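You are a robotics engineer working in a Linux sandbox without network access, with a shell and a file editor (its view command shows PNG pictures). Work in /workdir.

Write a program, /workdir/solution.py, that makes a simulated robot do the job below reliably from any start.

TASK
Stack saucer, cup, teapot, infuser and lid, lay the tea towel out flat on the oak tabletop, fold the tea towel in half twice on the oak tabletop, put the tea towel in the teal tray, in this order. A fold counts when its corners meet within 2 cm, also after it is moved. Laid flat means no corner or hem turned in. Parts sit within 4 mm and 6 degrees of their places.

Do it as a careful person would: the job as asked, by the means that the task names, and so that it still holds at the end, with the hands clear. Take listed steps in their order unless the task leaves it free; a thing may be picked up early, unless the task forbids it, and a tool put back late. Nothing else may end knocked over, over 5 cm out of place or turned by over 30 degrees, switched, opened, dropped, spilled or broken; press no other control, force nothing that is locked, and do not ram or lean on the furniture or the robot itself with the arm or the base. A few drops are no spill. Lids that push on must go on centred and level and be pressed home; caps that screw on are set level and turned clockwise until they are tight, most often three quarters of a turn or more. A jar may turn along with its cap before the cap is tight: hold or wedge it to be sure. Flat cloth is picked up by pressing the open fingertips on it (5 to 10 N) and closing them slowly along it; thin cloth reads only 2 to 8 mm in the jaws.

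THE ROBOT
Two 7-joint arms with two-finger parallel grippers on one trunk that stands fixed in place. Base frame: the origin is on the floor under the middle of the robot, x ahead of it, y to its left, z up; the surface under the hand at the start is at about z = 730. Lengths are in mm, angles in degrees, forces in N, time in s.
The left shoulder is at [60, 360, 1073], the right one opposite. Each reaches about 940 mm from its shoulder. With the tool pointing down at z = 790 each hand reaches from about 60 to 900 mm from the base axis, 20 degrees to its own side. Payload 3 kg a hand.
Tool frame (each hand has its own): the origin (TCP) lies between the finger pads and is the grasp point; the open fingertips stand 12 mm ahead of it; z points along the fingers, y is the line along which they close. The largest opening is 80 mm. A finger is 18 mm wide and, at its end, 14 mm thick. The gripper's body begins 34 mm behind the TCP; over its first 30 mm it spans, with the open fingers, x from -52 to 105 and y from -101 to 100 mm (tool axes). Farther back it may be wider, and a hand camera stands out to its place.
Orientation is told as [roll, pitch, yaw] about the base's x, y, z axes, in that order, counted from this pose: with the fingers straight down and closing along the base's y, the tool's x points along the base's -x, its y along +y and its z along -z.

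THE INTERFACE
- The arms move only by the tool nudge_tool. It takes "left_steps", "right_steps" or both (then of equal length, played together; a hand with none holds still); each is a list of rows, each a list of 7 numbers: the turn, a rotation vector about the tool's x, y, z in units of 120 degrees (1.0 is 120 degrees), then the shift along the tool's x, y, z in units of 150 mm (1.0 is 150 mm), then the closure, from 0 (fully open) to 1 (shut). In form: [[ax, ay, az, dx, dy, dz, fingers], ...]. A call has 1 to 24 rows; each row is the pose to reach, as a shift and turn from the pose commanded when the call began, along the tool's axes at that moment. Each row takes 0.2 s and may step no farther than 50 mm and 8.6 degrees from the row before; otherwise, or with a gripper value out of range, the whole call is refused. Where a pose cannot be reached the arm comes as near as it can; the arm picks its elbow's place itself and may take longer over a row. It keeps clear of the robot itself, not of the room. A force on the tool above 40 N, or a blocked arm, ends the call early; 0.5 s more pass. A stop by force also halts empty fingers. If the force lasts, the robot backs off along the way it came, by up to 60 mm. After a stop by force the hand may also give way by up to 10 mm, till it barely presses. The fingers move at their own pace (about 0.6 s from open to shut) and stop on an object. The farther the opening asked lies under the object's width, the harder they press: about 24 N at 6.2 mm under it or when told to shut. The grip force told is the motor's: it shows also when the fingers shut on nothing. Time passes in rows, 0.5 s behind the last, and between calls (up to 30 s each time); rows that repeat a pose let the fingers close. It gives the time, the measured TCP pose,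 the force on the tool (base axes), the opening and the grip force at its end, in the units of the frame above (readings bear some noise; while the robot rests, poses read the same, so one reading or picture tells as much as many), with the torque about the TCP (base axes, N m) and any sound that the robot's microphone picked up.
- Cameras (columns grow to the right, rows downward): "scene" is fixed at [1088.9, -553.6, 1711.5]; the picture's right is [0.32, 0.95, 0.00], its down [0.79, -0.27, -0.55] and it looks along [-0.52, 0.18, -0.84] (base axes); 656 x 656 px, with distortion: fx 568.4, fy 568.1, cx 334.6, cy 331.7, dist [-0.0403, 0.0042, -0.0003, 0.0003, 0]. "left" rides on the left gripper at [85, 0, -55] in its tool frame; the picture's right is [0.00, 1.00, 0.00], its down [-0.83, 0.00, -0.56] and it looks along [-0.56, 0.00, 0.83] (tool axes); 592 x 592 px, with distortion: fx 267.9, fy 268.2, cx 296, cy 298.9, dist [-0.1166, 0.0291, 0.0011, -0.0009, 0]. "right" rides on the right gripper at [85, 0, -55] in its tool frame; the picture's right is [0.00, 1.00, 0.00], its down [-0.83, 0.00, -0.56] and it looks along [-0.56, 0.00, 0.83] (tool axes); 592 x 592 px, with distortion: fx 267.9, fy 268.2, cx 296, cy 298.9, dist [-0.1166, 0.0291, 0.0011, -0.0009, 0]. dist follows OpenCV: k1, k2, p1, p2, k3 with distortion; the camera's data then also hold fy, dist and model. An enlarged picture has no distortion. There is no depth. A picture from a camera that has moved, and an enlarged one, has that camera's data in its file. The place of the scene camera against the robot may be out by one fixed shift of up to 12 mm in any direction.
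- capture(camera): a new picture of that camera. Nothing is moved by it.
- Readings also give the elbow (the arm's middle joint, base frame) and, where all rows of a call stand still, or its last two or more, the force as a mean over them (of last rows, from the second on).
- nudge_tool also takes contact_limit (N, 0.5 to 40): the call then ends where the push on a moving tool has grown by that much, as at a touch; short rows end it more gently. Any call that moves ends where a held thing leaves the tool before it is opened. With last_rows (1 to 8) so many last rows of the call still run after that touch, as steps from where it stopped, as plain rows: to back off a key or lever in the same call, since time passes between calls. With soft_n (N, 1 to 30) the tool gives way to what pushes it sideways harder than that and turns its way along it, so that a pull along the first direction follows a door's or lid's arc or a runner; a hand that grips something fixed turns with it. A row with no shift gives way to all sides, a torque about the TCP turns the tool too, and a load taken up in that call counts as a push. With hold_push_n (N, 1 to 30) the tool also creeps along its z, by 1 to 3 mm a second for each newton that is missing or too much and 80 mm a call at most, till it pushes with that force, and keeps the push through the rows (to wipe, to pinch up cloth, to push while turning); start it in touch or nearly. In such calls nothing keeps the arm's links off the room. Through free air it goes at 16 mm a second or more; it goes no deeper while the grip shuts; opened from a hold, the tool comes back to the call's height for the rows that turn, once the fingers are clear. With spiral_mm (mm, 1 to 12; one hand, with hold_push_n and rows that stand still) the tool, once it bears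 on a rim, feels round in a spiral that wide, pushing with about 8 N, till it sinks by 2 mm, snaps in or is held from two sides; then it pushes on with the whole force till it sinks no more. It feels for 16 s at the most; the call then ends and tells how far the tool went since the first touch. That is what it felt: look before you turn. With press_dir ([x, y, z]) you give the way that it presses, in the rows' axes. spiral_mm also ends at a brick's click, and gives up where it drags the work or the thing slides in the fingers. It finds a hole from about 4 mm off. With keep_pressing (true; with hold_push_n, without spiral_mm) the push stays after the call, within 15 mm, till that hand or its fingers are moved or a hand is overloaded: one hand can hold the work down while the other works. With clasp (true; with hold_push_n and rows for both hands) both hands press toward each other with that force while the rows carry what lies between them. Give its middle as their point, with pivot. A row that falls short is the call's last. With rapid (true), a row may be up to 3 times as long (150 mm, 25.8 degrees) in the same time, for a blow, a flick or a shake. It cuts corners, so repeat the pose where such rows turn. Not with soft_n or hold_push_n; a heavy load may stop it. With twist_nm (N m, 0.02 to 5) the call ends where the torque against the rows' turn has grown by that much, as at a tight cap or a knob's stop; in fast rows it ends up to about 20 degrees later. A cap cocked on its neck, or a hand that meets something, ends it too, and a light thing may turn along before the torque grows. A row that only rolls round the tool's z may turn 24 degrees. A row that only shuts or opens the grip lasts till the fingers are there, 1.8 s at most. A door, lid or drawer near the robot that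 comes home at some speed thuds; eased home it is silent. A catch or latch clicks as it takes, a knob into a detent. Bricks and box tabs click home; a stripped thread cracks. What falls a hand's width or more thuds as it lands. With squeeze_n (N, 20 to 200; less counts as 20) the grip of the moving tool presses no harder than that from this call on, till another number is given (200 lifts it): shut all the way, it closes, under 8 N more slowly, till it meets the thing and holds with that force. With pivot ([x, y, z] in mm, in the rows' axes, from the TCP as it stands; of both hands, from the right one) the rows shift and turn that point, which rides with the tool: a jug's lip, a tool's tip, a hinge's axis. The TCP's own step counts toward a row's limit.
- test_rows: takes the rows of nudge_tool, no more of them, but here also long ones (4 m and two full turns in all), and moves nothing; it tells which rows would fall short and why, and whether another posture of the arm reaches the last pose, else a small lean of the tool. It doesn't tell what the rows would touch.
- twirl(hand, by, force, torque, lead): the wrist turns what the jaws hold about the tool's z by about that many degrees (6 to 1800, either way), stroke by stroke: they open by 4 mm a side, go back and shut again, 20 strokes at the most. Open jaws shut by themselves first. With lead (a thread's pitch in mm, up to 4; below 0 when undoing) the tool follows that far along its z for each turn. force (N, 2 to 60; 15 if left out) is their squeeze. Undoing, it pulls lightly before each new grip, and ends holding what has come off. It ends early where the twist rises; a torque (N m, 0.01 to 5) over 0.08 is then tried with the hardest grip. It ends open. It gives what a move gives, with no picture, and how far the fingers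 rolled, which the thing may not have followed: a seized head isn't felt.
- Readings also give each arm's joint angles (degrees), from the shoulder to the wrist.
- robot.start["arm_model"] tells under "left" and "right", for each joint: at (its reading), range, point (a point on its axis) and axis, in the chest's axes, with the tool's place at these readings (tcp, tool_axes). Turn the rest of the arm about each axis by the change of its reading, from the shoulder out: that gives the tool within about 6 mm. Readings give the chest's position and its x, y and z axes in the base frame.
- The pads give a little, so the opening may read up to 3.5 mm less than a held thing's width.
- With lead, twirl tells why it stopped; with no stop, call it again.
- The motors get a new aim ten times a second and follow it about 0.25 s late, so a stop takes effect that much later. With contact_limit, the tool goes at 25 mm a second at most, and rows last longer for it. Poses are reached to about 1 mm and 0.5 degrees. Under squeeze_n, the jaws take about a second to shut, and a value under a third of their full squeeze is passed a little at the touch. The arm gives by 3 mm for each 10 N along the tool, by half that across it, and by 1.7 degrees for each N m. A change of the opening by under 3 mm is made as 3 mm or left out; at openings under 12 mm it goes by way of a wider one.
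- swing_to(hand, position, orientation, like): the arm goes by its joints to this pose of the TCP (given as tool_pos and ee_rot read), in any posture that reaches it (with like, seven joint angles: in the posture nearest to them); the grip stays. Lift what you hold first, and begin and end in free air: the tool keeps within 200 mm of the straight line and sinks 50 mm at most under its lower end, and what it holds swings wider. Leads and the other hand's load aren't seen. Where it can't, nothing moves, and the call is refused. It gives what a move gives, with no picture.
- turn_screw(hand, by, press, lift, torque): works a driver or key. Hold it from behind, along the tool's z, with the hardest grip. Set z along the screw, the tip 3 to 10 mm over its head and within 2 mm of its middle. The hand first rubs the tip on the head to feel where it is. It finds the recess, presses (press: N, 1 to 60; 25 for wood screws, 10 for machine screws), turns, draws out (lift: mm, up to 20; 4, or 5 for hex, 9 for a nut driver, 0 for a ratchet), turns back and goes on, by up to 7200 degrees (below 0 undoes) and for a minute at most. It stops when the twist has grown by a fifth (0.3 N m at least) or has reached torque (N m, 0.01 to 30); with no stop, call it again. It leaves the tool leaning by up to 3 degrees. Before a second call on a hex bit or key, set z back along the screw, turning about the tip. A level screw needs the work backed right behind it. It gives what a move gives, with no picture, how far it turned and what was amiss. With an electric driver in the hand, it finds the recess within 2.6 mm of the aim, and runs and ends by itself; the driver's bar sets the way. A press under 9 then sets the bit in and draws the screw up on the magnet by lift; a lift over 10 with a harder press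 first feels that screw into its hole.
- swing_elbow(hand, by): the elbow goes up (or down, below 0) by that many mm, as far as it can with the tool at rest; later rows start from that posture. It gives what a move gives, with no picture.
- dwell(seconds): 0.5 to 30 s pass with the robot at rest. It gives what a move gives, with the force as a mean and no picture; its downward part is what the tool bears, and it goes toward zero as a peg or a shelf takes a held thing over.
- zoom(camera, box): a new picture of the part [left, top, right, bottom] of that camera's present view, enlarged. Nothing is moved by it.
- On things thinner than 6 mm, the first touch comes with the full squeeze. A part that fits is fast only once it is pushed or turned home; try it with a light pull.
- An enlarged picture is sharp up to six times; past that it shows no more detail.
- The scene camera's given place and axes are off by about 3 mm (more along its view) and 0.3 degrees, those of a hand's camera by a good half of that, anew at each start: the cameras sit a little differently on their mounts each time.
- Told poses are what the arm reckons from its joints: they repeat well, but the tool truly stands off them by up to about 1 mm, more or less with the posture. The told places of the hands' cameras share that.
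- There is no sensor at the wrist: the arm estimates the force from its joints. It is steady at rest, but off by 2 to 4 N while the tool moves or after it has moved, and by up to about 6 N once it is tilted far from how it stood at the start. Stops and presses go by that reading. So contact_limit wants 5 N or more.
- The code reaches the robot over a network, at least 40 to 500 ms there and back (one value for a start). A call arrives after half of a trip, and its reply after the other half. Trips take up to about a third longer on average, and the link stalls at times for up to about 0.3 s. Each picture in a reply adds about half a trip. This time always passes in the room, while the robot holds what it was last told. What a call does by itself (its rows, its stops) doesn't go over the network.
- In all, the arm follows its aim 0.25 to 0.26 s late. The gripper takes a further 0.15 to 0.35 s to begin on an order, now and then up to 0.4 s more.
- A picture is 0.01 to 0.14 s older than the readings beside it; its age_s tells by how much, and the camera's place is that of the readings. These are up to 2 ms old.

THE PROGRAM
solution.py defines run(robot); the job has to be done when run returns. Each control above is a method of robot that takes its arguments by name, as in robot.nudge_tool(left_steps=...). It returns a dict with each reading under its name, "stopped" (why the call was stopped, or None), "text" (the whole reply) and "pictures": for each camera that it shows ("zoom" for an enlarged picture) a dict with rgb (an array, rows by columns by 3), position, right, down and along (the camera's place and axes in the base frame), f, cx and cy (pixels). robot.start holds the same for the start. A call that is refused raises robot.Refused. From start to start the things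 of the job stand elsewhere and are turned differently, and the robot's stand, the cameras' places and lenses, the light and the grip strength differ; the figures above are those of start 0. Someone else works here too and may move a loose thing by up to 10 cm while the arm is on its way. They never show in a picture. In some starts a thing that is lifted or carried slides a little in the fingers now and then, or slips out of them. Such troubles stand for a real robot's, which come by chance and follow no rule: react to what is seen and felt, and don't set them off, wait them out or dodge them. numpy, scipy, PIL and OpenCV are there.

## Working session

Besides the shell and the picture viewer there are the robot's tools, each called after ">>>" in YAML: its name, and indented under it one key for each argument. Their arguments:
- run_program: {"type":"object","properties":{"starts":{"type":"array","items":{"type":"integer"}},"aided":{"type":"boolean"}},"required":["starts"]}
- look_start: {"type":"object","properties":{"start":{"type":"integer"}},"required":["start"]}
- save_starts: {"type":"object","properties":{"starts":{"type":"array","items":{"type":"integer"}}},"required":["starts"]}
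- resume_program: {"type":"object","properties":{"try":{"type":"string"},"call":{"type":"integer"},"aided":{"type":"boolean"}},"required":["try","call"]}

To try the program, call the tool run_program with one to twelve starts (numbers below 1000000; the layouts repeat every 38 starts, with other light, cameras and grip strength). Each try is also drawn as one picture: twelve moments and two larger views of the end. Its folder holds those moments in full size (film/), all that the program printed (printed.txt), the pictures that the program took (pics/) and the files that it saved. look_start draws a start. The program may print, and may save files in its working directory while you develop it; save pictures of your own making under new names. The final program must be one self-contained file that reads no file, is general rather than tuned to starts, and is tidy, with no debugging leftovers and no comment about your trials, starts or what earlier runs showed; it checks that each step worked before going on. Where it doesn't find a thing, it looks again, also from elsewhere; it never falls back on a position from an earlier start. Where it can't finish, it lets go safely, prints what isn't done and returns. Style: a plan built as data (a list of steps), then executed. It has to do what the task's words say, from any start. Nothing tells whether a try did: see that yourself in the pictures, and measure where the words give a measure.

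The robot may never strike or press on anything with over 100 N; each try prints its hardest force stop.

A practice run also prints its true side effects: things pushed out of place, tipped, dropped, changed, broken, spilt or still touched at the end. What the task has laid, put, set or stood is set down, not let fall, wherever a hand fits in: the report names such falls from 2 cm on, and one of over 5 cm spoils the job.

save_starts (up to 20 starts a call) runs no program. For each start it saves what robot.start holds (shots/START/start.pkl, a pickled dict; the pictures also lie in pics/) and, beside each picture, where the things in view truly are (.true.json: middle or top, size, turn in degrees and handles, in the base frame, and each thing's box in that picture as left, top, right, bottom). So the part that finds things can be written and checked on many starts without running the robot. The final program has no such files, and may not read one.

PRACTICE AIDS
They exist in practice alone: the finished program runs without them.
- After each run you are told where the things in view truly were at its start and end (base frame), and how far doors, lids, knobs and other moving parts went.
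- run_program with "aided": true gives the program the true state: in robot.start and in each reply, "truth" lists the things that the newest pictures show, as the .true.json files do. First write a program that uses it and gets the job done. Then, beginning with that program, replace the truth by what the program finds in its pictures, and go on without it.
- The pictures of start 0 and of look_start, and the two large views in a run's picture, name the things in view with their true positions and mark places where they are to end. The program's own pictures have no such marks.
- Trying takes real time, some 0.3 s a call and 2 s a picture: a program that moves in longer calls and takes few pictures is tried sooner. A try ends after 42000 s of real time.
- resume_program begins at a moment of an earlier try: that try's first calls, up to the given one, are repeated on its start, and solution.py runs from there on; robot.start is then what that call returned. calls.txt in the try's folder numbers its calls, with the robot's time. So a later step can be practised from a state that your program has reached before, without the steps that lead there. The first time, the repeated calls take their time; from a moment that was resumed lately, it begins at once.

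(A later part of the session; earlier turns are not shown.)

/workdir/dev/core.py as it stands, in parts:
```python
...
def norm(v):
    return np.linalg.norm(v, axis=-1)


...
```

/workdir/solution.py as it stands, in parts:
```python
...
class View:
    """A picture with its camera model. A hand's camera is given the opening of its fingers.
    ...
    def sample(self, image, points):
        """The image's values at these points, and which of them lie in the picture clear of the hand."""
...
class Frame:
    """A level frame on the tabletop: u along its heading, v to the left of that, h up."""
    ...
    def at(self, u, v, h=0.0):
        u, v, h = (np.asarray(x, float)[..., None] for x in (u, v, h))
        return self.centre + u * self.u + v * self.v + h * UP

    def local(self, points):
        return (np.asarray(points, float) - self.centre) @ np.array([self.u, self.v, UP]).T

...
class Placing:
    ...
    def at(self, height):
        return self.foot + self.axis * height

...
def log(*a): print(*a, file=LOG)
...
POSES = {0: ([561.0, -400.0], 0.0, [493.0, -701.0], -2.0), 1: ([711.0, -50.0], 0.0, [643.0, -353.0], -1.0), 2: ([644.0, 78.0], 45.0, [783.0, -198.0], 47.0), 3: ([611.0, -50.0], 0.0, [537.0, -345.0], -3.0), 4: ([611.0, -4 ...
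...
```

```bash
cd /workdir; for s in 457 458 459 463 465 468 471 482; do echo == $s; grep -h -A1 "> tips\|> crown l" runs/062_start$s/log.txt | grep "> tips\|> crown l\|FAILED\|> reach" | sed 's/lay the tea towel out flat//; s/\.0\([],]\)/\1/g; s/, /,/g; s/^ *> //' | cut -c1-260; done; cat /tmp/cr.py
```

```text
== 457
crown l:c1@16 r:c3@24 sides[267,383,259,387]
tips [-86.6,-101.3,0] (([95,124] 79) ([44,87] 54) ([-72,-77] 95)) TRUE[[-74,-78,1],[35,79,103],[77,-208,1],[91,-290,1]] 0.42
reach 0 38.76 ((r [-42,-85] 57.54 0.08))
== 458
crown l:c3@25 r:c1@18 sides[245,392,253,389]
tips [-145,25,0] (([-124,-118] 95) ([82,64] 54) ([34,28] 112) ([38,47] 49) ([144,207] 63) ([54,166] 118) ([35,136] 126) ([-62,41] 95)) TRUE[[-129,-118,3],[34,-205,1],[-66,42,1],[23,174,108]] 0.44
FAILED  the towel's next corner did not show 305.20
crown l:c3@24 r:c1@23 sides[265,384,249,388]
tips [-145,25,0] (([-126,-109] 97) ([78,43] 100) ([91,91] 139) ([141,231] 57) ([59,177] 128) ([46,147] 16) ([-49,46] 129)) TRUE[[-132,-110,1],[49,-209,1],[-60,36,1],[23,176,109]] 0.45
FAILED  the towel's next corner did not show 349.20
crown l:c3@26 r:c1@22 sides[270,376,246,384]
tips [-145,25,0] (([-91,-121] 94) ([104,31] 117) ([110,213] 35) ([66,190] 139)) TRUE[[-95,-124,1],[85,-104,1],[5,41,1],[17,170,124]] 0.39
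FAILED  the towel's next corner did not show 460.10
crown l:c3@26 r:c1@22 sides[235,388,195,308]
tips [-155.4,-68.4,0] (([-97,-276] 75) ([-75,-420] 38) ([-18,-223] 54) ([7,-163] 62) ([69,-87] 121) ([-34,54] 95) ([-130,-103] 95)) TRUE[[-129,-104,1],[-77,-265,109],[-30,58,1],[138,23,1]] 0.35
reach 0 47.30 ((l [-98.3,-103.6] -70.97 10.00))
== 459
crown l:c1@20 r:c3@17 sides[267,386,254,385]
tips [-25,-125,0] (([66,-132] 101) ([130,-211] 27) ([225,-26] 130) ([98,109] 42) ([86,96] 27) ([38,19] 96)) TRUE[[37,24,1],[106,122,1],[64,-127,1],[142,-268,115]] 0.37
FAILED  the towel's next corner did not show 579.80
crown l:c1@24 r:c3@17 sides[261,385,257,382]
tips [-25,-125,0] (([61,16] 103) ([72,-136] 100) ([130,-221] 27) ([238,-40] 112) ([187,5] 57) ([174,-73] 129) ([166,-72] 48) ([169,66] 97) ([101,70] 44) ([88,58] 83)) TRUE[[58,21,2],[135,92,1],[67,-129,1],[142,-266,117]] 0.34
FAILED  the towel's next corner did not show 663.70
crown l:c1@21 r:c3@18 sides[266,376,257,383]
tips [-25,-125,0] (([68,-130] 95) ([153,-236] 14) ([222,-20] 126) ([172,52] 101) ([95,60] 94) ([59,13] 98)) TRUE[[57,20,1],[130,28,7],[64,-125,1],[142,-266,118]] 0.31
FAILED  the towel's next corner did not show 716.10
== 463
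crown l:c3@22 r:c1@21 sides[236,389,259,366]
tips [-45,-125,0] (([126,-235] 36) ([164,-149] 42) ([174,-36] 63) ([150,-31] 134) ([181,-33] 68) ([190,118] 113) ([137,155] 79) ([1,49] 103) ([-2,-153] 92)) TRUE[[-7,-154,1],[117,-269,92],[-6,48,9],[134,157,1]] 0.45
reach 0 48.81 ((l [21.3,-133.1] -49.98 10.00))
crown l:c1@20 r:c3@27 sides[239,372,193,286]
tips [-86.6,-101.3,0] (([58,-100] 55) ([111,-313] 77)) TRUE[[49,-96,10],[44,67,113],[97,-243,1],[91,-288,1]] 0.31
FAILED  the towel's next corner did not show 494.60
crown l:c1@17 r:c3@24 sides[257,383,240,353]
tips [-45,-125,0] (([38,-212] 139) ([174,-147] 88) ([177,-88] 86) ([185,-78] 60) ([198,0] 116) ([169,28] 78) ([79,3] 103) ([-10,-154] 97)) TRUE[[72,2,11],[135,11,46],[-16,-156,1],[118,-277,97]] 0.31
reach 0 53.61 ((l [18.1,-143.2] -47.73 10.00))
== 465
crown l:c1@23 r:c3@26 sides[262,383,242,383]
tips [-145,25,0] (([-45,-121] 104) ([89,-13] 97) ([96,11] 125) ([88,91] 57) ([81,103] 103) ([114,204] 49) ([-133,67] 95)) TRUE[[-137,69,7],[18,159,126],[-47,-128,1],[11,-202,1]] 0.47
reach 0 31.89 ((r [-108.1,50.4] 38.36 10.00))
crown l:c1@24 r:c3@29 sides[265,368,229,379]
tips [-145,25,0] (([-97,10] 101) ([-84,-114] 98) ([-7,-144] 111) ([102,160] 47) ([123,209] 43) ([22,153] 97) ([1,142] 125)) TRUE[[-100,13,3],[26,166,113],[-86,-114,1],[60,-143,11]] 0.35
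reach 0 29.75 ((r [-65.8,-2.5] 36.10 10.00))
== 468
crown l:c3@21 r:c1@21 sides[243,370,233,365]
tips [-152.2,-15.9,0] (([-87,-217] 102) ([106,42] 37) ([176,120] 35) ([14,26] 81) ([34,76] 12) ([-70,13] 93)) TRUE[[-30,-163,4],[-92,-207,26],[-74,9,1],[47,86,109]] 0.36
FAILED  the towel's next corner did not show 373.40
crown l:c3@21 r:c1@21 sides[258,383,241,382]
tips [-152.2,-15.9,0] (([-135,-186] 103) ([56,-111] 130) ([60,-51] 49) ([168,119] 40) ([-108,60] 95)) TRUE[[-138,-185,6],[-20,-241,37],[-110,59,1],[47,86,110]] 0.43
FAILED  the towel's next corner did not show 417.60
crown l:c3@13 r:c1@26 sides[241,385,201,311]
tips [-155.4,-88.4,0] (([-51,-420] 61) ([-57,-122] 100)) TRUE[[-60,-123,5],[-83,-285,113],[6,25,2],[70,79,1]] 0.32
FAILED  the towel's next corner did not show 496.10
crown l:c2@26 r:c0@18 sides[241,299,175,256]
tips [-155.4,-88.4,0] (([-52,-420] 42) ([-49,-113] 89)) TRUE[[-74,-282,108],[-50,-116,1],[116,79,1],[22,-145,17]] 0.27
FAILED  the towel's next corner did not show 588.60
== 471
crown l:c1@19 r:c3@26 sides[261,389,246,387]
tips [-45,-125,0] (([25,-108] 120) ([179,17] 121) ([169,97] 101) ([-22,40] 96)) TRUE[[-27,40,8],[102,140,11],[22,-103,1],[112,-255,131]] 0.41
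reach 0 54.11 ((l [52.2,-87.3] -200.23 10.00))
crown l:c1@23 r:c3@18 sides[263,384,260,389]
tips [-45,-125,0] (([206,-147] 105) ([213,-13] 113) ([162,40] 36) ([168,51] 56) ([136,135] 85) ([101,113] 80) ([85,94] 122) ([-13,49] 95)) TRUE[[-19,46,7],[130,131,8],[38,-88,1],[126,-260,117]] 0.44
FAILED  the towel's next corner did not show 449.60
crown l:c1@26 r:c3@18 sides[236,386,257,380]
tips [-45,-125,0] (([-19,-124] 96) ([107,142] 90) ([-6,54] 95)) TRUE[[-11,53,5],[132,141,1],[-24,-122,1],[127,-250,124]] 0.46
reach 0 23.26 ((l [7.4,-108] -41.42 10.00))
== 482
crown l:c3@26 r:c1@23 sides[264,385,265,383]
tips [-25,-125,0] (([34,-121] 130) ([198,-132] 60) ([157,-129] 101) ([202,-124] 102) ([165,105] 88) ([5,34] 94)) TRUE[[30,-118,1],[143,-274,115],[3,36,3],[147,100,1]] 0.43
FAILED  the towel's next corner did not show 537.40
crown l:c3@14 r:c1@23 sides[260,384,248,384]
tips [-25,-125,0] (([75,-171] 94) ([133,-205] 127) ([144,-210] 58) ([194,-149] 136) ([208,-132] 112) ([204,-52] 103) ([194,-34] 41) ([138,49] 94) ([47,32] 95)) TRUE[[42,-122,1],[143,-275,114],[44,32,3],[131,48,14]] 0.34
FAILED  the towel's next corner did not show 587.40
crown l:c3@23 r:c1@26 sides[248,336,251,265]
tips [-25,-125,0] (([84,-229] 127) ([258,-79] 122) ([148,33] 119) ([136,43] 55) ([38,-16] 94)) TRUE[[106,-118,5],[129,-275,97],[35,-15,2],[88,28,1]] 0.41
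FAILED  the towel's next corner did not show 718.40
crown l:c2@21 r:c0@23 sides[264,363,241,377]
tips [-25,-125,0] (([136,-249] 99) ([181,-113] 30) ([191,-97] 138) ([202,58] 124) ([125,123] 101) ([93,87] 137) ([65,15] 96) ([50,-125] 96)) TRUE[[144,-271,121],[46,-125,2],[110,127,3],[56,14,10]] 0.35
reach 0 49.08 ((l [82.5,-116.5] -48.33 10.00))
import sys,pickle,numpy as np,cv2,re,glob
G={'__name__':'sol'}; exec(compile(open('/workdir/solution.py').read(),'solution.py','exec'),G); globals().update(G)
ims=[]
for d in sorted(glob.glob('/workdir/runs/062_*')):
    L=open(d+'/log.txt').read().split('\n'); cap=None; s=int(d.split('start')[1]); c,a,_,_=POSES[s%38]; T=Frame((*c,0),a)
    for i,l in enumerate(L):
        m=re.match(r'#(\d+) capture',l)
        if m: cap=int(m.group(1))
        if l.startswith('   > tips'):
            bad='FAILED' in L[i+1]
            k=pickle.load(open(d+'/shots/%03d.pkl'%cap,'rb')); v=View(dict(k['pic'],rgb=cv2.imread(d+'/shots/%03d.png'%cap)))
            P=T.at(*np.meshgrid(np.arange(200,-220,-1.7),np.arange(230,-310,-1.7),indexing='ij'),2.)
            im=v.sample(v.rgb,P)[0].copy(); C=T.local(np.array(k['truth']['tea towel']['own_corners'],float))
            for j,q in enumerate(C): cv2.circle(im,(int((230-q[1])/1.7),int((200-q[0])/1.7)),4,(0,0,255) if q[2]<30 else (255,0,0),1)
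            cv2.putText(im,'%d %s'%(s,'BAD' if bad else 'ok'),(3,14),0,0.5,(0,0,255) if bad else (0,255,0),1); ims.append(im)
while len(ims)%6: ims.append(0*ims[0])
cv2.imwrite('/workdir/view/a.png',np.vstack([np.hstack(ims[i:i+6]) for i in range(0,len(ims),6)]))
```

```bash
cd /workdir; cat > /tmp/ld.py <<'E'
import sys,pickle,numpy as np,cv2,re,glob
G={'__name__':'sol'}; exec(compile(open('/workdir/solution.py').read(),'solution.py','exec'),G); globals().update(G)
ims=[]; key=sys.argv[2]; cols=int(sys.argv[3])
for d in sorted(glob.glob('/workdir/runs/%s*'%sys.argv[1])):
    L=open(d+'/log.txt').read().split('\n'); cap=None; s=int(d.split('start')[1]); c,a,_,_=POSES[s%38]; T=Frame((*c,0),a)
    for i,l in enumerate(L):
        m=re.match(r'#(\d+) capture',l)
        if m: cap=int(m.group(1))
        if l.startswith('   > '+key):
            k=pickle.load(open(d+'/shots/%03d.pkl'%cap,'rb')); v=View(dict(k['pic'],rgb=cv2.imread(d+'/shots/%03d.png'%cap)))
            P=T.at(*np.meshgrid(np.arange(200,-320,-1.7),np.arange(230,-290,-1.7),indexing='ij'),2.)
            im=v.sample(v.rgb,P)[0].copy()
            if 'tea towel' in k['truth']:
              C=T.local(np.array(k['truth']['tea towel']['own_corners'],float))
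              for j,q in enumerate(C): cv2.circle(im,(int((230-q[1])/1.7),int((200-q[0])/1.7)),4,(0,0,255) if abs(q[2])<30 else (255,0,0),1)
            cv2.putText(im,'%d #%d'%(s,cap),(3,14),0,0.5,(0,255,0),1); ims.append(im)
while len(ims)%cols: ims.append(0*ims[0])
cv2.imwrite('/workdir/view/a.png',np.vstack([np.hstack(ims[i:i+cols]) for i in range(0,len(ims),cols)]))
E
cd /tmp; python /tmp/ld.py 062_ 'flat' 4; cd /workdir; sed -n '/STEP lay the tea/,$p' runs/062_start456/log.txt | grep "> \(FAILED\|air\|stretch\|edge\|flat\|pinch\|crown l\|tips\)" | cut -c1-220 | head -20
```

```text
   > pinch ((2.70 9.90)) TRUE[[-76,2,7],[-116,-62,1],[-34,-41,30],[107,82,1]] 0.26
   > air 0.00 2.10 l:c1@19 r:c3@29 sides[176,216,217,329] 
   > stretch 425.31 TRUE[[-209,-14,124],[-221,147,304],[-251,-168,119],[-235,-285,277]] 0.23
   > crown l:c1@20 r:c3@22 sides[241,366,197,312]
   > tips [-145.0, 25.0, 0.0] (([-97.0, -145.0] 93) ([5.0, -266.0] 48) ([83.0, -252.0] 17) ([124.0, 204.0] 70) ([68.0, 154.0] 123) ([-51.0, 7.0] 95)) TRUE[[-53,5,1],[22,150,109],[-99,-146,1],[19,-263,16]] 0.41
   > FAILED lay the tea towel out flat the towel's next corner did not show 329.30
   > air 0.00 2.10 l:c1@19 r:c3@19 sides[203,331,107,213] 
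   > stretch 468.50 TRUE[[-209,4,111],[-220,167,306],[-260,-168,118],[-219,-331,301]] 0.2
   > crown l:c1@19 r:c3@19 sides[254,386,248,385]
   > tips [-145.0, 25.0, 0.0] (([-109.0, -124.0] 93) ([58.0, -249.0] 68) ([85.0, -90.0] 123) ([117.0, 230.0] 50) ([-83.0, 38.0] 94)) TRUE[[-84,38,1],[23,168,111],[-110,-127,1],[32,-220,44]] 0.4
   > pinch ((2.70 11.50)) TRUE[[-73,26,1],[23,168,111],[-116,-118,1],[28,-211,30]] 0.4
   > stretch 218.01 TRUE[[73,-160,397],[91,77,431],[80,-60,115],[61,-115,67]] 0.1
   > edge l:c1@19 r:c0@31 sides[240,344,75,333]
   > FAILED lay the tea towel out flat the towel was not found 457.50
   > FAILED lay the tea towel out flat the towel was not found 473.60
   > FAILED lay the tea towel out flat the towel was not found 489.80
   > FAILED lay the tea towel out flat the towel was not found 505.80
   > FAILED lay the tea towel out flat the towel was not found 521.90
   > FAILED lay the tea towel out flat the towel was not found 537.90
   > FAILED lay the tea towel out flat the towel was not found 553.90
```

View /workdir/view/a.png

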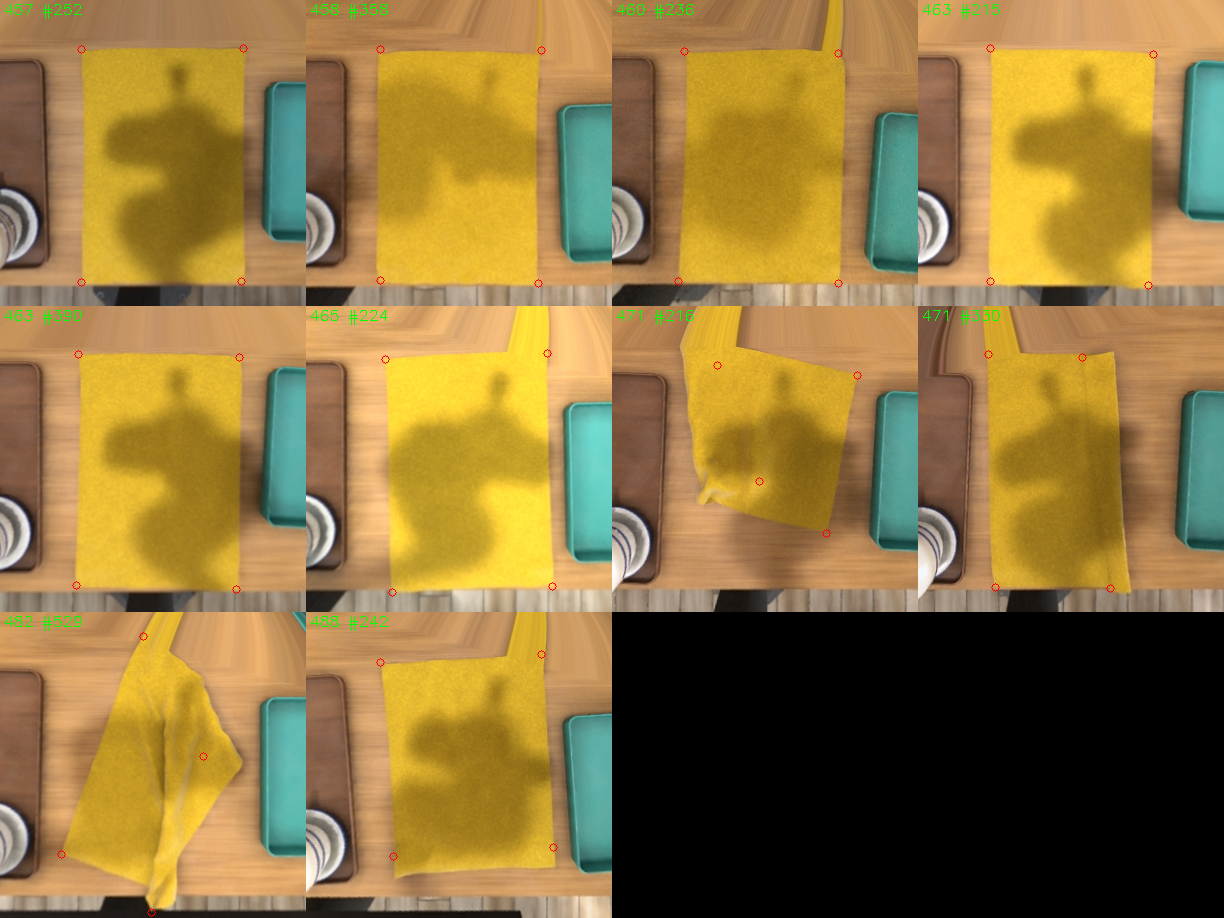

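```bash
cd /workdir; grep -h "MISS \(down\|fold\)" runs/062_*/log.txt | cut -c1-110; cat > /tmp/tz.py <<'E'
import pickle,glob,re,sys
for d in sorted(glob.glob('/workdir/runs/05[39]_*')+glob.glob('/workdir/runs/06[012]_*')):
    L=open(d+'/log.txt').read().split('\n'); cap=None
    for l in L:
        m=re.match(r'#(\d+) capture',l)
        if m: cap=int(m.group(1))
        if re.search('MISS (fold|tray|slid)',l):
            t=pickle.load(open(d+'/shots/%03d.pkl'%cap,'rb'))['truth']['tea towel']
            print(d[-12:],cap,l.split()[2],{k:v for k,v in t.items() if k in('top_z','size','lies_open')})
print(t)
E
python /tmp/tz.py; grep -h "> fold" runs/059*/log.txt runs/06[012]*/log.txt | sed 's/TRUE.*//' | cut -c1-150
```

```text
   > MISS down [[1,138,1],[1,-138,1],[1,-138,5],[-2,138,5]] f1 [5,4] max 276 w [3.1, 3.1] t 490.8
   > MISS fold [[1,138,1],[1,-138,1],[1,-138,5],[-2,138,5]] f1 [5,4] max 276 w [] t 508.8
   > MISS down [[-2,137,2],[-3,-138,3],[1,-138,1],[4,139,1]] f1 [7,5] max 276 w [3.5, 3.5] t 627.6
   > MISS fold [[-2,137,2],[-3,-138,3],[1,-138,1],[4,139,1]] f1 [7,5] max 276 w [] t 641.2
   > MISS down [[-47,-21,1],[53,-8,1],[46,24,1],[-52,4,1]] f1 [25,33] max 106 w [5.8, 5.2] t 669.2
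   > MISS fold [[-48,-21,1],[54,-8,1],[46,24,1],[-52,5,1]] f1 [26,33] max 106 w [] t 682.7
   > MISS down [[-1,134,1],[-4,-139,2],[1,-136,1],[3,141,1]] f1 [8,6] max 280 w [3.1, 3.1] t 376.3
   > MISS fold [[-1,133,1],[-4,-139,2],[1,-136,1],[3,141,1]] f1 [9,6] max 280 w [] t 389.5
   > MISS down [[5,-136,5],[3,137,1],[-4,137,3],[-4,-139,8]] f1 [10,7] max 276 w [3.1, 3.1] t 629.8
   > MISS fold [[4,-136,5],[3,137,1],[-3,137,3],[-4,-139,8]] f1 [9,7] max 276 w [] t 643.0
   > MISS down [[-3,-135,3],[-2,141,2],[1,136,1],[4,-142,2]] f1 [10,5] max 282 w [2.8, 3.4] t 423.2
   > MISS fold [[-3,-135,3],[-2,140,2],[1,137,1],[4,-142,2]] f1 [10,4] max 282 w [] t 436.7
s/053_start3 20 fold {'top_z': 759.0, 'lies_open': 0.49}
s/053_start3 39 fold {'top_z': 763.0, 'lies_open': 0.27}
s/053_start3 49 slid {'top_z': 763.0, 'lies_open': 0.26}
s/053_start3 60 tray {'top_z': 773.0, 'lies_open': 0.25}
s/059_start3 32 fold {'top_z': 746.0, 'lies_open': 0.5}
s/059_start3 64 fold {'top_z': 750.0, 'lies_open': 0.27}
s/060_start3 21 fold {'top_z': 751.0, 'lies_open': 0.51}
s/060_start3 42 fold {'top_z': 758.0, 'lies_open': 0.29}
s/060_start3 53 slid {'top_z': 759.0, 'lies_open': 0.29}
s/060_start3 67 tray {'top_z': 774.0, 'lies_open': 0.29}
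s/061_start3 22 fold {'top_z': 747.0, 'lies_open': 0.5}
s/061_start3 44 fold {'top_z': 758.0, 'lies_open': 0.26}
s/061_start3 57 slid {'top_z': 751.0, 'lies_open': 0.26}
s/061_start3 75 tray {'top_z': 761.0, 'lies_open': 0.27}
062_start457 274 fold {'top_z': 745.0, 'lies_open': 0.51}
062_start458 379 fold {'top_z': 745.0, 'lies_open': 0.52}
062_start458 400 fold {'top_z': 772.0, 'lies_open': 0.26}
062_start463 236 fold {'top_z': 744.0, 'lies_open': 0.52}
062_start463 411 fold {'top_z': 746.0, 'lies_open': 0.52}
062_start465 252 fold {'top_z': 742.0, 'lies_open': 0.52}
{'name': 'tea towel', 'centre': [625.0, -38.0, 732.0], 'corners': [[460.0, -66.0, 733.0], [601.0, -206.0, 740.0], [794.0, -12.0, 738.0], [655.0, 128.0, 732.0]], 'top_z': 742.0, 'own_corners': [[460.0, -66.0, 733.0], [655.0, 128.0, 732.0], [655.0, 124.0, 731.0], [460.0, -76.0, 732.0]], 'lies_open': 0.52}
   > fold [-177.9, -62.2, 2.0] [-177.8, -62.1, 0.0] -180.12 [201.0, 276.1] ([5.3, 3.9, 3.0, 1.5] 3.38) 
   > fold [48.1, -56.4, 2.0] [47.3, -56.9, 0.0] -0.51 [146.4, 201.9] ([5.7, 8.3, 4.2, 0.9] 5.07) 
   > fold [-189.3, -57.2, 2.0] [-188.9, -56.8, 0.0] -177.99 [200.1, 277.9] ([6.3, 4.3, 3.1, 2.5] 4.11) 
   > fold [66.3, -79.9, 2.0] [65.1, -81.9, 0.0] 3.84 [159.4, 205.2] ([16.0, 24.8, 11.9, 1.6] 17.83) 
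   > fold [-177.1, -62.6, 2.0] [-176.7, -62.1, 0.0] -180.87 [199.8, 276.1] ([6.1, 2.7, 1.6, 0.9] 4.09) 
   > fold [5.5, -27.8, 2.0] [4.7, -27.7, 0.0] -39.35 [141.3, 197.6] ([7.7, 6.2, 4.4, 4.3] 6.53) 
   > fold [-176.8, -61.0, 2.0] [-176.4, -61.0, 0.0] -179.79 [201.0, 276.9] [4.6, 3.3, 0.4, 1.4] 3.89 1.02 
   > fold [-61.3, -21.4, 2.0] [-61.5, -21.0, 0.0] 0.05 [199.6, 277.6] [2.6, 6.2, 1.3, 0.5] 3.90 1.02 
   > fold [-79.7, -8.1, 2.0] [-76.1, -7.4, 0.0] -52.41 [174.7, 159.5] [0.5, 19.2, 13.5, 13.3] 23.59 0.99 
   > fold [-59.3, -42.7, 2.0] [-59.1, -42.4, 0.0] 14.84 [201.3, 278.4] [1.3, 6.0, 2.8, 2.0] 4.33 1.03 
   > fold [-60.1, -44.4, 2.0] [-59.9, -43.5, 0.0] 15.18 [201.7, 279.2] [1.8, 4.7, 2.8, 1.9] 3.12 1.03 
   > fold [-96.9, -19.6, 2.0] [-96.9, -19.6, 0.0] -89.63 [199.9, 279.2] [3.7, 3.8, 2.9, 1.5] 2.60 1.02 
```

```bash
cd /workdir; for s in 457 459 460 482; do echo == $s; sed -n '/STEP stand the cup/,/STEP stand the teapot/p' runs/062_start$s/log.txt | grep "> \(measure\|down\|seated\|FAILED\|plan\)" | cut -c6-150 | sed 's/, /,/g' | awk '!/^plan/ || (++n%3==0)'; done; echo; grep -h "> seated" runs/062_*/log.txt | sed 's/\[true[^]]*\][^]]*\]//' | awk '{printf "%s %s%s%s %s | ", $3,$4,$5,$6,$7}'
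```

```text
== 457
measure saucer[true [531.0,170.0,741.0] y-88 t0] foot[530.5,169.5,734.1] tilt[0.0,0.2] h0
measure cup[true [666.5,160.0,759.0] y92 t0] foot[666.7,159.7,733.9] tilt[-2.5,-0.3] h91
plan cup[true [666.5,160.0,759.0] y92 t0] (13.71 left 181.00 -1.00 0.00 89.15)
down cup[true [530.0,168.7,764.0] y-177 t1] 1.39 
measure cup[true [539.0,168.7,764.0] y-177 t0] foot[539.1,168.8,738.4] tilt[-0.2,0.2] h184
seated cup[true [539.0,168.7,764.0] y-177 t0] [8.5,-0.6,0.0] 0.00
FAILED stand the cup on the saucer the cup does not sit on the saucer 74.80
measure saucer[true [538.0,170.0,741.0] y-89 t0] foot[537.7,169.3,734.0] tilt[-0.0,0.2] h0
plan cup[true [665.7,159.0,759.0] y93 t0] (17.14 left 1.00 1.00 0.00 -90.85)
measure cup[true [665.7,159.0,759.0] y93 t0] foot[665.5,159.4,733.6] tilt[-1.3,-0.7] h92
down cup[true [538.0,169.3,764.0] y3 t0] -0.08 
measure cup[true [537.0,169.3,764.0] y3 t0] foot[536.3,169.0,738.6] tilt[0.8,1.2] h3
seated cup[true [537.0,169.3,764.0] y3 t0] [-0.8,0.5,0.0] 0.00
== 459
measure saucer[true [435.0,180.0,741.0] y-90 t0] foot[434.7,178.7,734.1] tilt[0.4,0.1] h0
measure cup[true [570.0,166.0,759.0] y90 t0] foot[570.4,164.6,733.7] tilt[-1.4,-0.3] h90
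plan cup[true [570.0,166.0,759.0] y90 t0] (19.58 left 180.00 -1.00 0.00 89.93)
down cup[true [435.0,179.0,764.0] y-180 t0] 0.07 
measure cup[true [443.0,180.2,764.0] y-179 t0] foot[443.5,178.6,738.9] tilt[-0.7,-0.0] h181
seated cup[true [443.0,180.2,764.0] y-179 t0] [8.2,-0.2,0.0] 0.00
FAILED stand the cup on the saucer the cup does not sit on the saucer 77.50
measure saucer[true [442.0,179.0,741.0] y-89 t0] foot[442.2,177.7,734.2] tilt[0.1,0.3] h0
plan cup[true [569.0,165.0,759.0] y90 t0] (22.96 left 0.00 1.00 0.00 -90.07)
measure cup[true [569.0,165.0,759.0] y90 t0] foot[567.4,163.0,734.1] tilt[3.1,0.1] h91
down cup[true [443.0,176.5,767.0] y-2 t4] 2.55 
measure cup[true [444.0,176.5,766.0] y-2 t4] foot[443.5,174.2,740.8] tilt[-0.6,2.9] h-1
seated cup[true [444.0,176.5,766.0] y-2 t4] [0.8,-1.6,1.3] 2.96
== 460
measure saucer[true [435.0,-170.0,741.0] y-90 t0] foot[433.7,-170.2,732.3] tilt[0.3,0.4] h0
measure cup[true [570.0,-184.0,759.0] y90 t0] foot[569.6,-184.3,731.8] tilt[-1.7,0.0] h90
plan cup[true [570.0,-184.0,759.0] y90 t0] (19.16 right 0.00 1.00 0.00 89.86)
down cup[true [434.0,-170.5,764.0] y-178 t0] 0.01 
measure cup[true [442.0,-170.3,764.0] y-177 t0] foot[441.3,-170.8,736.5] tilt[-0.3,0.3] h183
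seated cup[true [442.0,-170.3,764.0] y-177 t0] [7.3,-0.4,0.0] 0.00
FAILED stand the cup on the saucer the cup does not sit on the saucer 62.00
measure saucer[true [441.0,-170.0,741.0] y-90 t0] foot[439.5,-170.1,732.2] tilt[0.2,0.1] h0
plan cup[true [567.8,-193.0,759.0] y89 t0] (21.92 right 180.00 -1.00 0.00 -90.14)
measure cup[true [567.8,-193.0,759.0] y89 t0] foot[566.9,-194.7,731.5] tilt[-0.1,1.3] h90
down cup[true [440.0,-169.0,764.0] y0 t0] -0.09 
measure cup[true [440.0,-169.2,764.0] y1 t0] foot[438.7,-169.7,736.6] tilt[0.8,-1.0] h1
seated cup[true [440.0,-169.2,764.0] y1 t0] [-0.3,-0.4,0.0] 0.00
== 482
measure saucer[true [332.0,182.0,741.0] y-91 t0] foot[330.0,182.5,734.1] tilt[0.2,0.1] h0
measure cup[true [466.8,165.0,759.0] y89 t0] foot[466.0,165.3,733.9] tilt[-2.6,-0.1] h88
plan cup[true [466.8,165.0,759.0] y89 t0] (13.92 left 178.00 -1.00 0.00 92.34)
down cup[true [328.9,180.7,767.0] y-173 t4] 3.15 
measure cup[true [329.9,180.7,767.0] y-173 t4] foot[326.5,180.6,740.2] tilt[4.7,1.7] h187
seated cup[true [329.9,180.7,767.0] y-173 t4] [-0.2,-0.7,2.2] 5.03
FAILED stand the cup on the saucer the cup does not sit on the saucer 65.10
measure saucer[true [332.0,182.0,741.0] y-91 t0] foot[330.1,182.4,734.2] tilt[0.2,0.1] h0
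plan cup[true [465.5,165.0,759.0] y88 t0] (22.14 left 178.00 -1.00 0.00 92.34)
measure cup[true [465.5,165.0,759.0] y88 t0] foot[465.6,164.8,733.9] tilt[-2.6,-0.0] h88
down cup[true [331.0,182.7,766.0] y-177 t2] 1.89 
measure cup[true [331.0,182.7,764.0] y-177 t0] foot[328.8,182.6,738.9] tilt[2.3,-0.2] h183
seated cup[true [331.0,182.7,764.0] y-177 t0] [0.3,0.1,0.0] 0.00

cup [2.1,0.3,0.0] 0.00 | teapot [0.9,0.3,0.0] 0.00 | infuser [0.1,0.8,0.0] 0.00 | lid [1.0,-0.2,0.0] 0.00 | cup [8.5,-0.6,0.0] 0.00 | cup [-0.8,0.5,0.0] 0.00 | teapot [-0.6,1.7,0.0] 0.00 | infuser [-0.8,0.4,0.0] 0.00 | lid [-0.5,0.4,0.0] 0.00 | cup [1.0,1.6,0.0] 0.00 | teapot [-1.7,0.3,0.0] 0.00 | infuser [-2.3,-0.4,0.0] 0.00 | lid [-1.7,0.6,0.0] 0.00 | cup [8.2,-0.2,0.0] 0.00 | cup [0.8,-1.6,1.3] 2.96 | teapot [1.2,-0.7,0.0] 0.00 | infuser [0.6,-0.5,0.0] 0.00 | lid [0.7,1.1,0.0] 0.00 | cup [7.3,-0.4,0.0] 0.00 | cup [-0.3,-0.4,0.0] 0.00 | teapot [-1.2,0.4,0.0] 0.00 | infuser [0.2,-1.2,0.0] 0.00 | lid [-0.3,0.3,0.0] 0.00 | cup [0.3,2.1,0.0] 0.00 | teapot [0.9,1.6,0.0] 0.00 | infuser [-0.0,0.5,0.0] 0.00 | lid [1.3,-0.5,0.0] 0.00 | cup [1.6,-1.0,0.0] 0.00 | teapot [-1.5,0.9,0.0] 0.00 | infuser [0.7,-0.3,0.0] 0.00 | lid [0.4,-1.3,0.0] 0.00 | cup [-0.2,1.3,0.0] 0.00 | teapot [1.8,0.9,1.3] 2.59 | infuser [2.7,-0.8,0.0] 0.00 | cup [-1.5,2.0,0.0] 0.00 | teapot [2.0,-0.6,0.0] 0.00 | infuser [0.4,-0.1,0.0] 0.00 | lid [-0.7,0.1,0.0] 0.00 | cup [0.6,-0.5,0.0] 0.00 | teapot [-1.2,-1.7,0.0] 0.00 | infuser [0.3,-1.3,0.0] 0.00 | lid [-1.0,-0.2,0.0] 0.00 | cup [-0.2,-0.7,2.2] 5.03 | cup [0.3,0.1,0.0] 0.00 | teapot [2.2,-1.2,1.5] 3.08 | teapot [-2.0,-1.2,0.0] 0.00 | infuser [1.1,-0.4,0.0] 0.00 | lid [-2.7,-0.0,0.0] 0.00 | cup [0.1,-0.9,0.0] 0.00 | teapot [-0.1,-1.8,0.0] 0.00 | infuser [-0.2,-1.4,0.0] 0.00 | lid [-0.3,-1.7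,0.0] 0.00 | 
```

```bash
cd /workdir; cat > /tmp/pj.py <<'E'
import pickle,glob,numpy as np
from collections import Counter
C=Counter()
for f in glob.glob('/workdir/runs/062_*/shots/*.pkl'):
    r=pickle.load(open(f,'rb'))['reading']
    for h,s in (('left',1),('right',-1)):
        if np.linalg.norm(np.array(r[h+'_tool_pos'])-(285,628*s,1090))<25:
            C[(h,tuple((np.round(np.array(r[h+'_joint angles'])/10)*10).astype(int).tolist()))]+=1
for k,v in sorted(C.items()): print(k,v)
s=pickle.load(open('/workdir/shots/0/start.pkl','rb')); print([j['range'] for j in s['arm_model']['left']['joints']] if 'joints' in s['arm_model']['left'] else s['arm_model']['left'].keys())
E
python /tmp/pj.py; sed -n '/STEP put the infuser/,/STEP put the lid/p' runs/062_start459/log.txt | grep "> \(sight\|FAILED\)" | cut -c6-150 | head -14
```

```text
('left', (-160, 70, 130, 150, -50, 90, 40)) 2
('left', (-160, 70, 130, 150, -50, 90, 50)) 1
('left', (-150, 80, 130, 140, -50, 100, 50)) 23
('left', (-150, 80, 130, 150, -50, 100, 50)) 3
('left', (-120, -60, 50, 150, 40, 90, -40)) 1
('left', (-100, -50, 40, 150, 30, 70, -30)) 6
('left', (-100, -50, 40, 150, 30, 80, -30)) 6
('left', (-90, -50, 40, 150, 30, 70, -20)) 2
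('left', (-90, -40, 30, 150, 20, 70, -20)) 15
('left', (-80, -40, 30, 150, 20, 70, -20)) 4
('left', (-70, -40, 20, 150, 10, 70, -10)) 3
('left', (-60, -40, 10, 150, 10, 70, -10)) 3
('left', (-60, -40, 10, 150, 10, 70, 0)) 1
('left', (-50, -40, 0, 150, 0, 70, 0)) 32
('left', (-40, -40, -10, 150, -10, 70, 10)) 17
('left', (-30, -40, -20, 150, -10, 70, 10)) 56
('left', (-20, -40, -30, 150, -20, 70, 20)) 55
('left', (-10, -50, -40, 150, -30, 70, 20)) 24
('left', (-10, -50, -40, 150, -30, 80, 20)) 1
('left', (-10, -40, -30, 150, -20, 70, 20)) 3
('right', (-150, 80, 130, 140, -50, 100, 50)) 17
('right', (-150, 80, 130, 150, -50, 100, 50)) 8
('right', (-90, -50, 40, 150, 30, 70, -30)) 7
('right', (-50, -40, 0, 150, 0, 70, 0)) 1
('right', (-40, -40, -10, 150, -10, 70, 10)) 17
('right', (-40, -40, -10, 150, 0, 70, 0)) 9
('right', (-30, -40, -20, 150, -10, 70, 10)) 66
('right', (-20, -40, -30, 150, -20, 70, 20)) 19
('right', (-20, -40, -20, 150, -20, 70, 10)) 69
('right', (-20, -40, -20, 150, -20, 70, 20)) 42
('right', (-10, -50, -40, 150, -30, 70, 20)) 15
('right', (-10, -40, -40, 150, -30, 70, 20)) 10
('right', (-10, -40, -30, 150, -20, 70, 20)) 30
('right', (10, -60, -50, 150, -40, 80, 30)) 2
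('right', (90, 50, -140, 150, 30, 70, -20)) 2
dict_keys(['at', 'range', 'point', 'axis', 'slides', 'tcp', 'tool_axes'])
sight teapot[true [444.0, 177.0, 817.0] y179 t0] foot[442.2, 175.9, 786.0] tilt[0.2, 0.1] h-1 0.58 0.93
sight teapot[true [444.0, 177.0, 817.0] y179 t0] foot[444.6, 174.9, 785.4] tilt[1.2, -0.4] h-2 0.63 0.93
sight infuser[true [505.0, 303.0, 758.0] y-90 t0] foot[505.1, 300.5, 735.7] tilt[-0.8, -0.4] h0 0.69 0.99
sight infuser[true [505.0, 303.0, 758.0] y-90 t0] foot[506.8, 302.3, 736.4] tilt[0.4, 0.4] h0 0.66 0.63
sight infuser[true [505.0, 303.0, 758.0] y-90 t0] foot[341.4, 332.7, 731.3] tilt[-0.5, 3.9] h0 0.18 0.19
sight infuser[true [505.0, 303.0, 758.0] y-90 t0] foot[505.1, 300.5, 735.8] tilt[-0.8, -0.3] h0 0.70 0.98
sight infuser[true [505.0, 303.0, 758.0] y-90 t0] foot[506.3, 301.6, 736.1] tilt[0.7, 0.7] h0 0.66 0.61
FAILED put the infuser in the teapot the infuser could not be measured 263.70
sight teapot[true [444.0, 177.0, 817.0] y179 t0] foot[445.5, 178.3, 780.5] tilt[-0.1, -1.1] h-1 0.65 0.90
sight teapot[true [444.0, 177.0, 817.0] y179 t0] foot[441.6, 179.4, 782.0] tilt[0.2, -0.4] h-2 0.63 0.93
sight infuser[true [505.0, 303.0, 758.0] y-90 t0] foot[351.3, 329.6, 732.7] tilt[0.3, 0.6] h0 0.26 0.13
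sight infuser[true [505.0, 303.0, 758.0] y-90 t0] foot[506.9, 303.5, 730.6] tilt[-1.0, -0.2] h0 0.61 0.95
sight infuser[true [505.0, 303.0, 758.0] y-90 t0] foot[502.1, 305.7, 731.3] tilt[1.1, 0.0] h0 0.64 0.33
sight infuser[true [505.0, 303.0, 758.0] y-90 t0] foot[352.5, 336.7, 729.3] tilt[6.0, -0.7] h0 0.27 0.14
```

```bash
cd /workdir; sed -n '/STEP stand the cup/,/FAILED/p' runs/062_start457/log.txt | tail -18 | cut -c1-175; grep -n "^CUP\|^SAUCER\|^TEAPOT\|^INFUSER\|^LID" -A3 dev/tea.py | head -24
```

```text
   > ends ([-96.9, -60.0, 0.0] [-255.9, -61.6, 0.0]) TRUE[[-81,-198,1],[-82,78,1],[-82,78,5],[-78,-198,5]] 0.51
   > reach 0 38.75 ((l [-96.9, -60.0] -179.42 10.00) (r [-255.9, -61.6] 0.58 10.00))
#276 nudge_tool L[21] [663.8, 167.2, 876.1] [-6.2, -4.3, -121.9] F[-1.8, 0.5, 1.2] w54.0/0 R[21] [476.7, -111.1, 876.7] [1.8, -7.4, -14.7] F[-0.6, 0.0, 2.3] w53.5/0 t=515.1 re
#277 nudge_tool L[8] [616.0, -111.3, 806.6] [0.2, -10.0, -179.3] F[0.4, -0.5, -0.5] w54.0/0 R[8] [456.8, -112.7, 805.0] [-0.1, -10.2, 0.9] F[-0.2, -0.4, 0.9] w53.5/0 t=517.7 r
#278 nudge_tool L[3] [616.0, -111.3, 750.6] [0.2, -10.0, -179.2] F[-0.2, 0.7, 0.0] w54.0/0 R[3] [457.6, -113.2, 749.2] [-0.1, -10.2, 0.9] F[0.1, 0.1, -0.4] w53.5/0 t=519.1 rea
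#279 nudge_tool L[14] [617.4, -112.0, 746.1] [0.4, -9.5, -179.3] F[-1.01, 1.24, 8.09] w19.7/2 R[14] [457.7, -112.5, 745.9] [0.0, -10.2, 0.9] F[-0.24, -0.87, 8.34] w19.1/1 t=52
#280 nudge_tool L[2] [616.6, -111.3, 747.2] [0.4, -9.7, -179.4] F[-0.4, 0.3, 0.3] w18.9/0 R[2] [457.0, -113.4, 747.8] [-0.2, -10.1, 0.9] F[0.9, 1.0, 1.6] w18.9/0 t=524.3 real=
#281 nudge_tool L[1] [616.7, -111.3, 747.3] [0.4, -9.7, -179.4] F[-0.48, 0.32, 0.3] w18.9/0 R[1] [457.1, -113.2, 748.1] [-0.1, -10.2, 0.9] F[0.95, 0.98, 1.59] w18.9/0 t=525.3 
#282 nudge_tool L[4] [616.6, -111.3, 747.5] [0.4, -9.7, -179.3] F[-0.51, 0.28, 0.22] w7.6/7 R[4] [457.1, -113.3, 748.1] [-0.1, -10.2, 0.9] F[0.97, 1.01, 1.57] w5.7/3 t=528.1 r
   > pinch ((7.60 6.60) (5.70 2.80)) TRUE[[-80,-183,1],[-80,61,1],[-80,60,5],[-77,-183,5]] 0.46
   > MISS pinch2 [[1,122,1],[0,-122,1],[0,-121,5],[-2,122,5]] f1 [5,4] max 244 w [7.6, 5.7] t 528.1
   > choose lay the fold down 63.85 24.70 ((l [82.0, 68.0, 35.0] -75) (r [124.0, -85.0, 35.0] 105))
#284 nudge_tool L[5] [616.6, -111.8, 890.3] [-0.1, -7.8, -179.2] F[-0.9, 1.0, 0.5] w7.6/6 R[5] [456.6, -113.2, 890.1] [-0.1, -7.7, 1.0] F[0.6, 1.1, 0.7] w5.7/3 t=530.8 real=42
   > convey TRUE[[-81,-74,23],[-79,-59,21],[-79,-52,28],[-80,-78,28]] 0.06
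   > MISS hang [[-3,-8,23],[2,6,21],[4,13,28],[-3,-12,28]] f1 [6,10] max 26 w [7.6, 5.7] t 530.8
#285 nudge_tool L[20] [525.5, -59.6, 881.7] [-0.2, -7.6, -85.2] F[0.7, 0.5, 0.7] w7.1/6 R[20] [538.7, -207.8, 880.8] [0.3, -7.4, 94.0] F[-1.2, 1.7, -0.7] w5.7/3 t=534.2 real=4
   > convey TRUE[[-173,11,13],[-188,14,12],[-195,14,19],[-168,12,21]] 0.07
   > FAILED fold the tea towel in half again the hands did not get through with the towel 534.20
31:SAUCER = Part("saucer", 61.0, 15.0, 5.0,
32-              rims=((59.3, 15.0, BLUER, 1.0, 0, 180), (61.0, 15.0, WHITER, 0.5, 92, 180)),
33-              marks=((20, 7, "china"), (42, 11, "china"), (54, 14, "china"), (68, 10, "wood")))
34:CUP = Part("cup", 45.0, 50.0, 42.0,
35-           rims=((45.1, 50.0, DARKER, 1.0, 0, 180), (41.9, 48.5, EITHER, 0.3, 0, 180),
36-                 (45.1, 43.0, BLUER, 1.0, 0, 78), (45.1, 38.0, WHITER, 1.0, 0, 78)),
37-           marks=((10, 50, "grey"), (28, 50, "grey"), (40, 50, "grey"), (52, 45, "wood")),
--
40:TEAPOT = Part("teapot", 50.0, 72.0, 32.0,
41-              rims=((22.5, 70.5, BRIGHTER, 1.0, 100, 180), (22.5, 70.5, BRIGHTER, 1.0, 80, 100),
42-                    (24.0, 72.0, BRIGHTER, 0.5, 0, 80), (50.0, 36.0, EITHER, 1.0, 90, 116),
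43-                    (50.0, 18.0, EITHER, 1.0, 55, 88), (50.0, 22.0, BLUER, 1.0, 0, 70)),
--
48:INFUSER = Part("infuser", 26.6, 49.0, 42.0,
49-               rims=((26.6, 49.0, EITHER, 1.0, 0, 180), (19.4, 49.0, EITHER, 0.6, 0, 180),
50-                     (17.8, 47.5, EITHER, 0.6, 0, 180), (26.6, 39.5, EITHER, 0.7, 0, 70),
51-                     (21.5, 0.0, EITHER, 0.7, 0, 70)),
--
54:LID = Part("lid", 27.0, 29.0, 0.0,
55-           rims=((27.0, 10.0, DARKER, 1.0, 85, 180), (27.0, 7.0, DARKER, 1.0, 0, 85),
56-                 (7.75, 24.0, WHITER, 0.4, 70, 115)),
57-           marks=((3, 27, "blue"), (17, 12, "china"), (24, 10, "china"), (33, 8, "wood")),
```

```bash
cd /workdir; sed -n '28,42p' runs/062_start457/log.txt | cut -c1-150; sed -n '38,39p' dev/tea.py; for s in 456 458 463 465 468 471; do grep -m3 "> plan cup" runs/062_start$s/log.txt | tail -1 | cut -c50-; grep -m1 "> down cup" runs/062_start$s/log.txt | cut -c6-70;  grep -m1 "> seated cup" runs/062_start$s/log.txt | cut -c6-70; done
```

```text
   > measure cup[true [666.5, 160.0, 759.0] y92 t0] foot[666.7, 159.7, 733.9] tilt[-2.5, -0.3] h91
   > plan cup[true [666.5, 160.0, 759.0] y92 t0] (13.71 left 181.00 -1.00 0.00 89.15)
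#27 nudge_tool L[5] [664.4, 116.8, 826.9] [-5.1, 2.4, -178.9] F[-1.3, 0.5, 0.4] w26.5/0 t=49.8 real=8 
#28 nudge_tool L[3] [664.5, 117.0, 796.4] [-5.1, 2.4, -178.9] F[-0.4, 0.7, 1.6] w26.5/0 t=52.0 real=8 
#29 nudge_tool L[3] [665.3, 116.9, 777.2] [-5.1, 2.4, -178.9] F[-1.4, -0.1, 0.9] w26.5/0 t=53.6 real=6 
#30 nudge_tool L[1] [665.3, 117.2, 776.7] [-5.1, 2.4, -178.9] F[-1.2, 0.0, 0.51] w5.2/23 t=55.0 real=6 
#31 nudge_tool L[21] [572.8, 170.0, 842.7] [-5.0, 0.2, -90.2] F[-0.9, -0.5, -0.4] w5.2/23 t=60.0 real=27 
#32 nudge_tool L[3] [572.9, 169.4, 802.9] [-5.0, 0.2, -90.2] F[-0.8, 1.9, -0.7] w5.2/23 t=61.4 real=6 
#33 nudge_tool L[2] [572.9, 169.4, 802.5] [-5.0, 0.2, -89.7] F[-0.92, 1.9, -0.59] w5.2/23 t=62.6 real=7 
#34 nudge_tool L[6] [573.3, 169.6, 782.1] [-5.0, 0.2, -89.7] F[-1.6, 0.5, -0.1] w5.2/23 t=64.8 real=11 STOP stopped in row 6 (left hand): the force on
#35 capture left real=3 
   > down cup[true [530.0, 168.7, 764.0] y-177 t1] 1.39 
#36 nudge_tool L[1] [573.5, 169.6, 782.3] [-5.0, 0.2, -89.7] F[-2.13, 0.59, 0.97] w26.2/0 t=66.6 real=9 
#37 nudge_tool L[3] [572.9, 169.7, 851.9] [-5.0, 0.2, -89.7] F[-1.7, 0.0, -0.2] w26.2/0 t=68.0 real=6 
#39 nudge_tool L[5] [530.3, 170.5, 883.6] [0.0, 0.0, -120.1] F[-0.9, 1.6, 1.0] w79.8/0 t=70.4 real=6 
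           grip=(42.8, 42.0, 5.0), jaws=(26.0, 5.0),
           limbs=((52, 42), (58, 43), (64, 40), (68, 30)))
 (19.11 right 0.00 1.00 0.00 89.98)
down cup[true [386.0, -169.2, 764.0] y179 t0] -0.06 
seated cup[true [386.0, -169.2, 764.0] y179 t0] [2.1, 0.3, 0.0] 0
 (14.08 right 46.00 1.00 0.00 89.00)
down cup[true [358.2, 117.5, 764.0] y-137 t0] -0.17 
seated cup[true [358.2, 117.5, 764.0] y-137 t0] [1.0, 1.6, 0.0] 0
(20.23 left 0.00 1.00 0.00 -90.38)
down cup[true [486.0, 231.2, 764.0] y-1 t2] 1.28 
seated cup[true [485.0, 231.2, 764.0] y-1 t0] [0.3, 2.1, 0.0] 0.0
 (17.53 right 46.00 1.00 0.00 89.17)
down cup[true [394.1, 80.7, 764.0] y-136 t0] -0.31 
seated cup[true [394.1, 80.7, 764.0] y-136 t0] [1.6, -1.0, 0.0] 0
 (14.48 right 45.00 1.00 0.00 90.17)
down cup[true [391.7, 153.1, 764.0] y-134 t0] -0.10 
seated cup[true [391.7, 153.1, 764.0] y-134 t0] [-1.5, 2.0, 0.0] 
(12.13 left 178.00 -1.00 0.00 92.06)
down cup[true [414.0, 165.0, 764.0] y180 t0] -0.09 
seated cup[true [414.0, 164.0, 764.0] y180 t0] [0.6, -0.5, 0.0] 0
```

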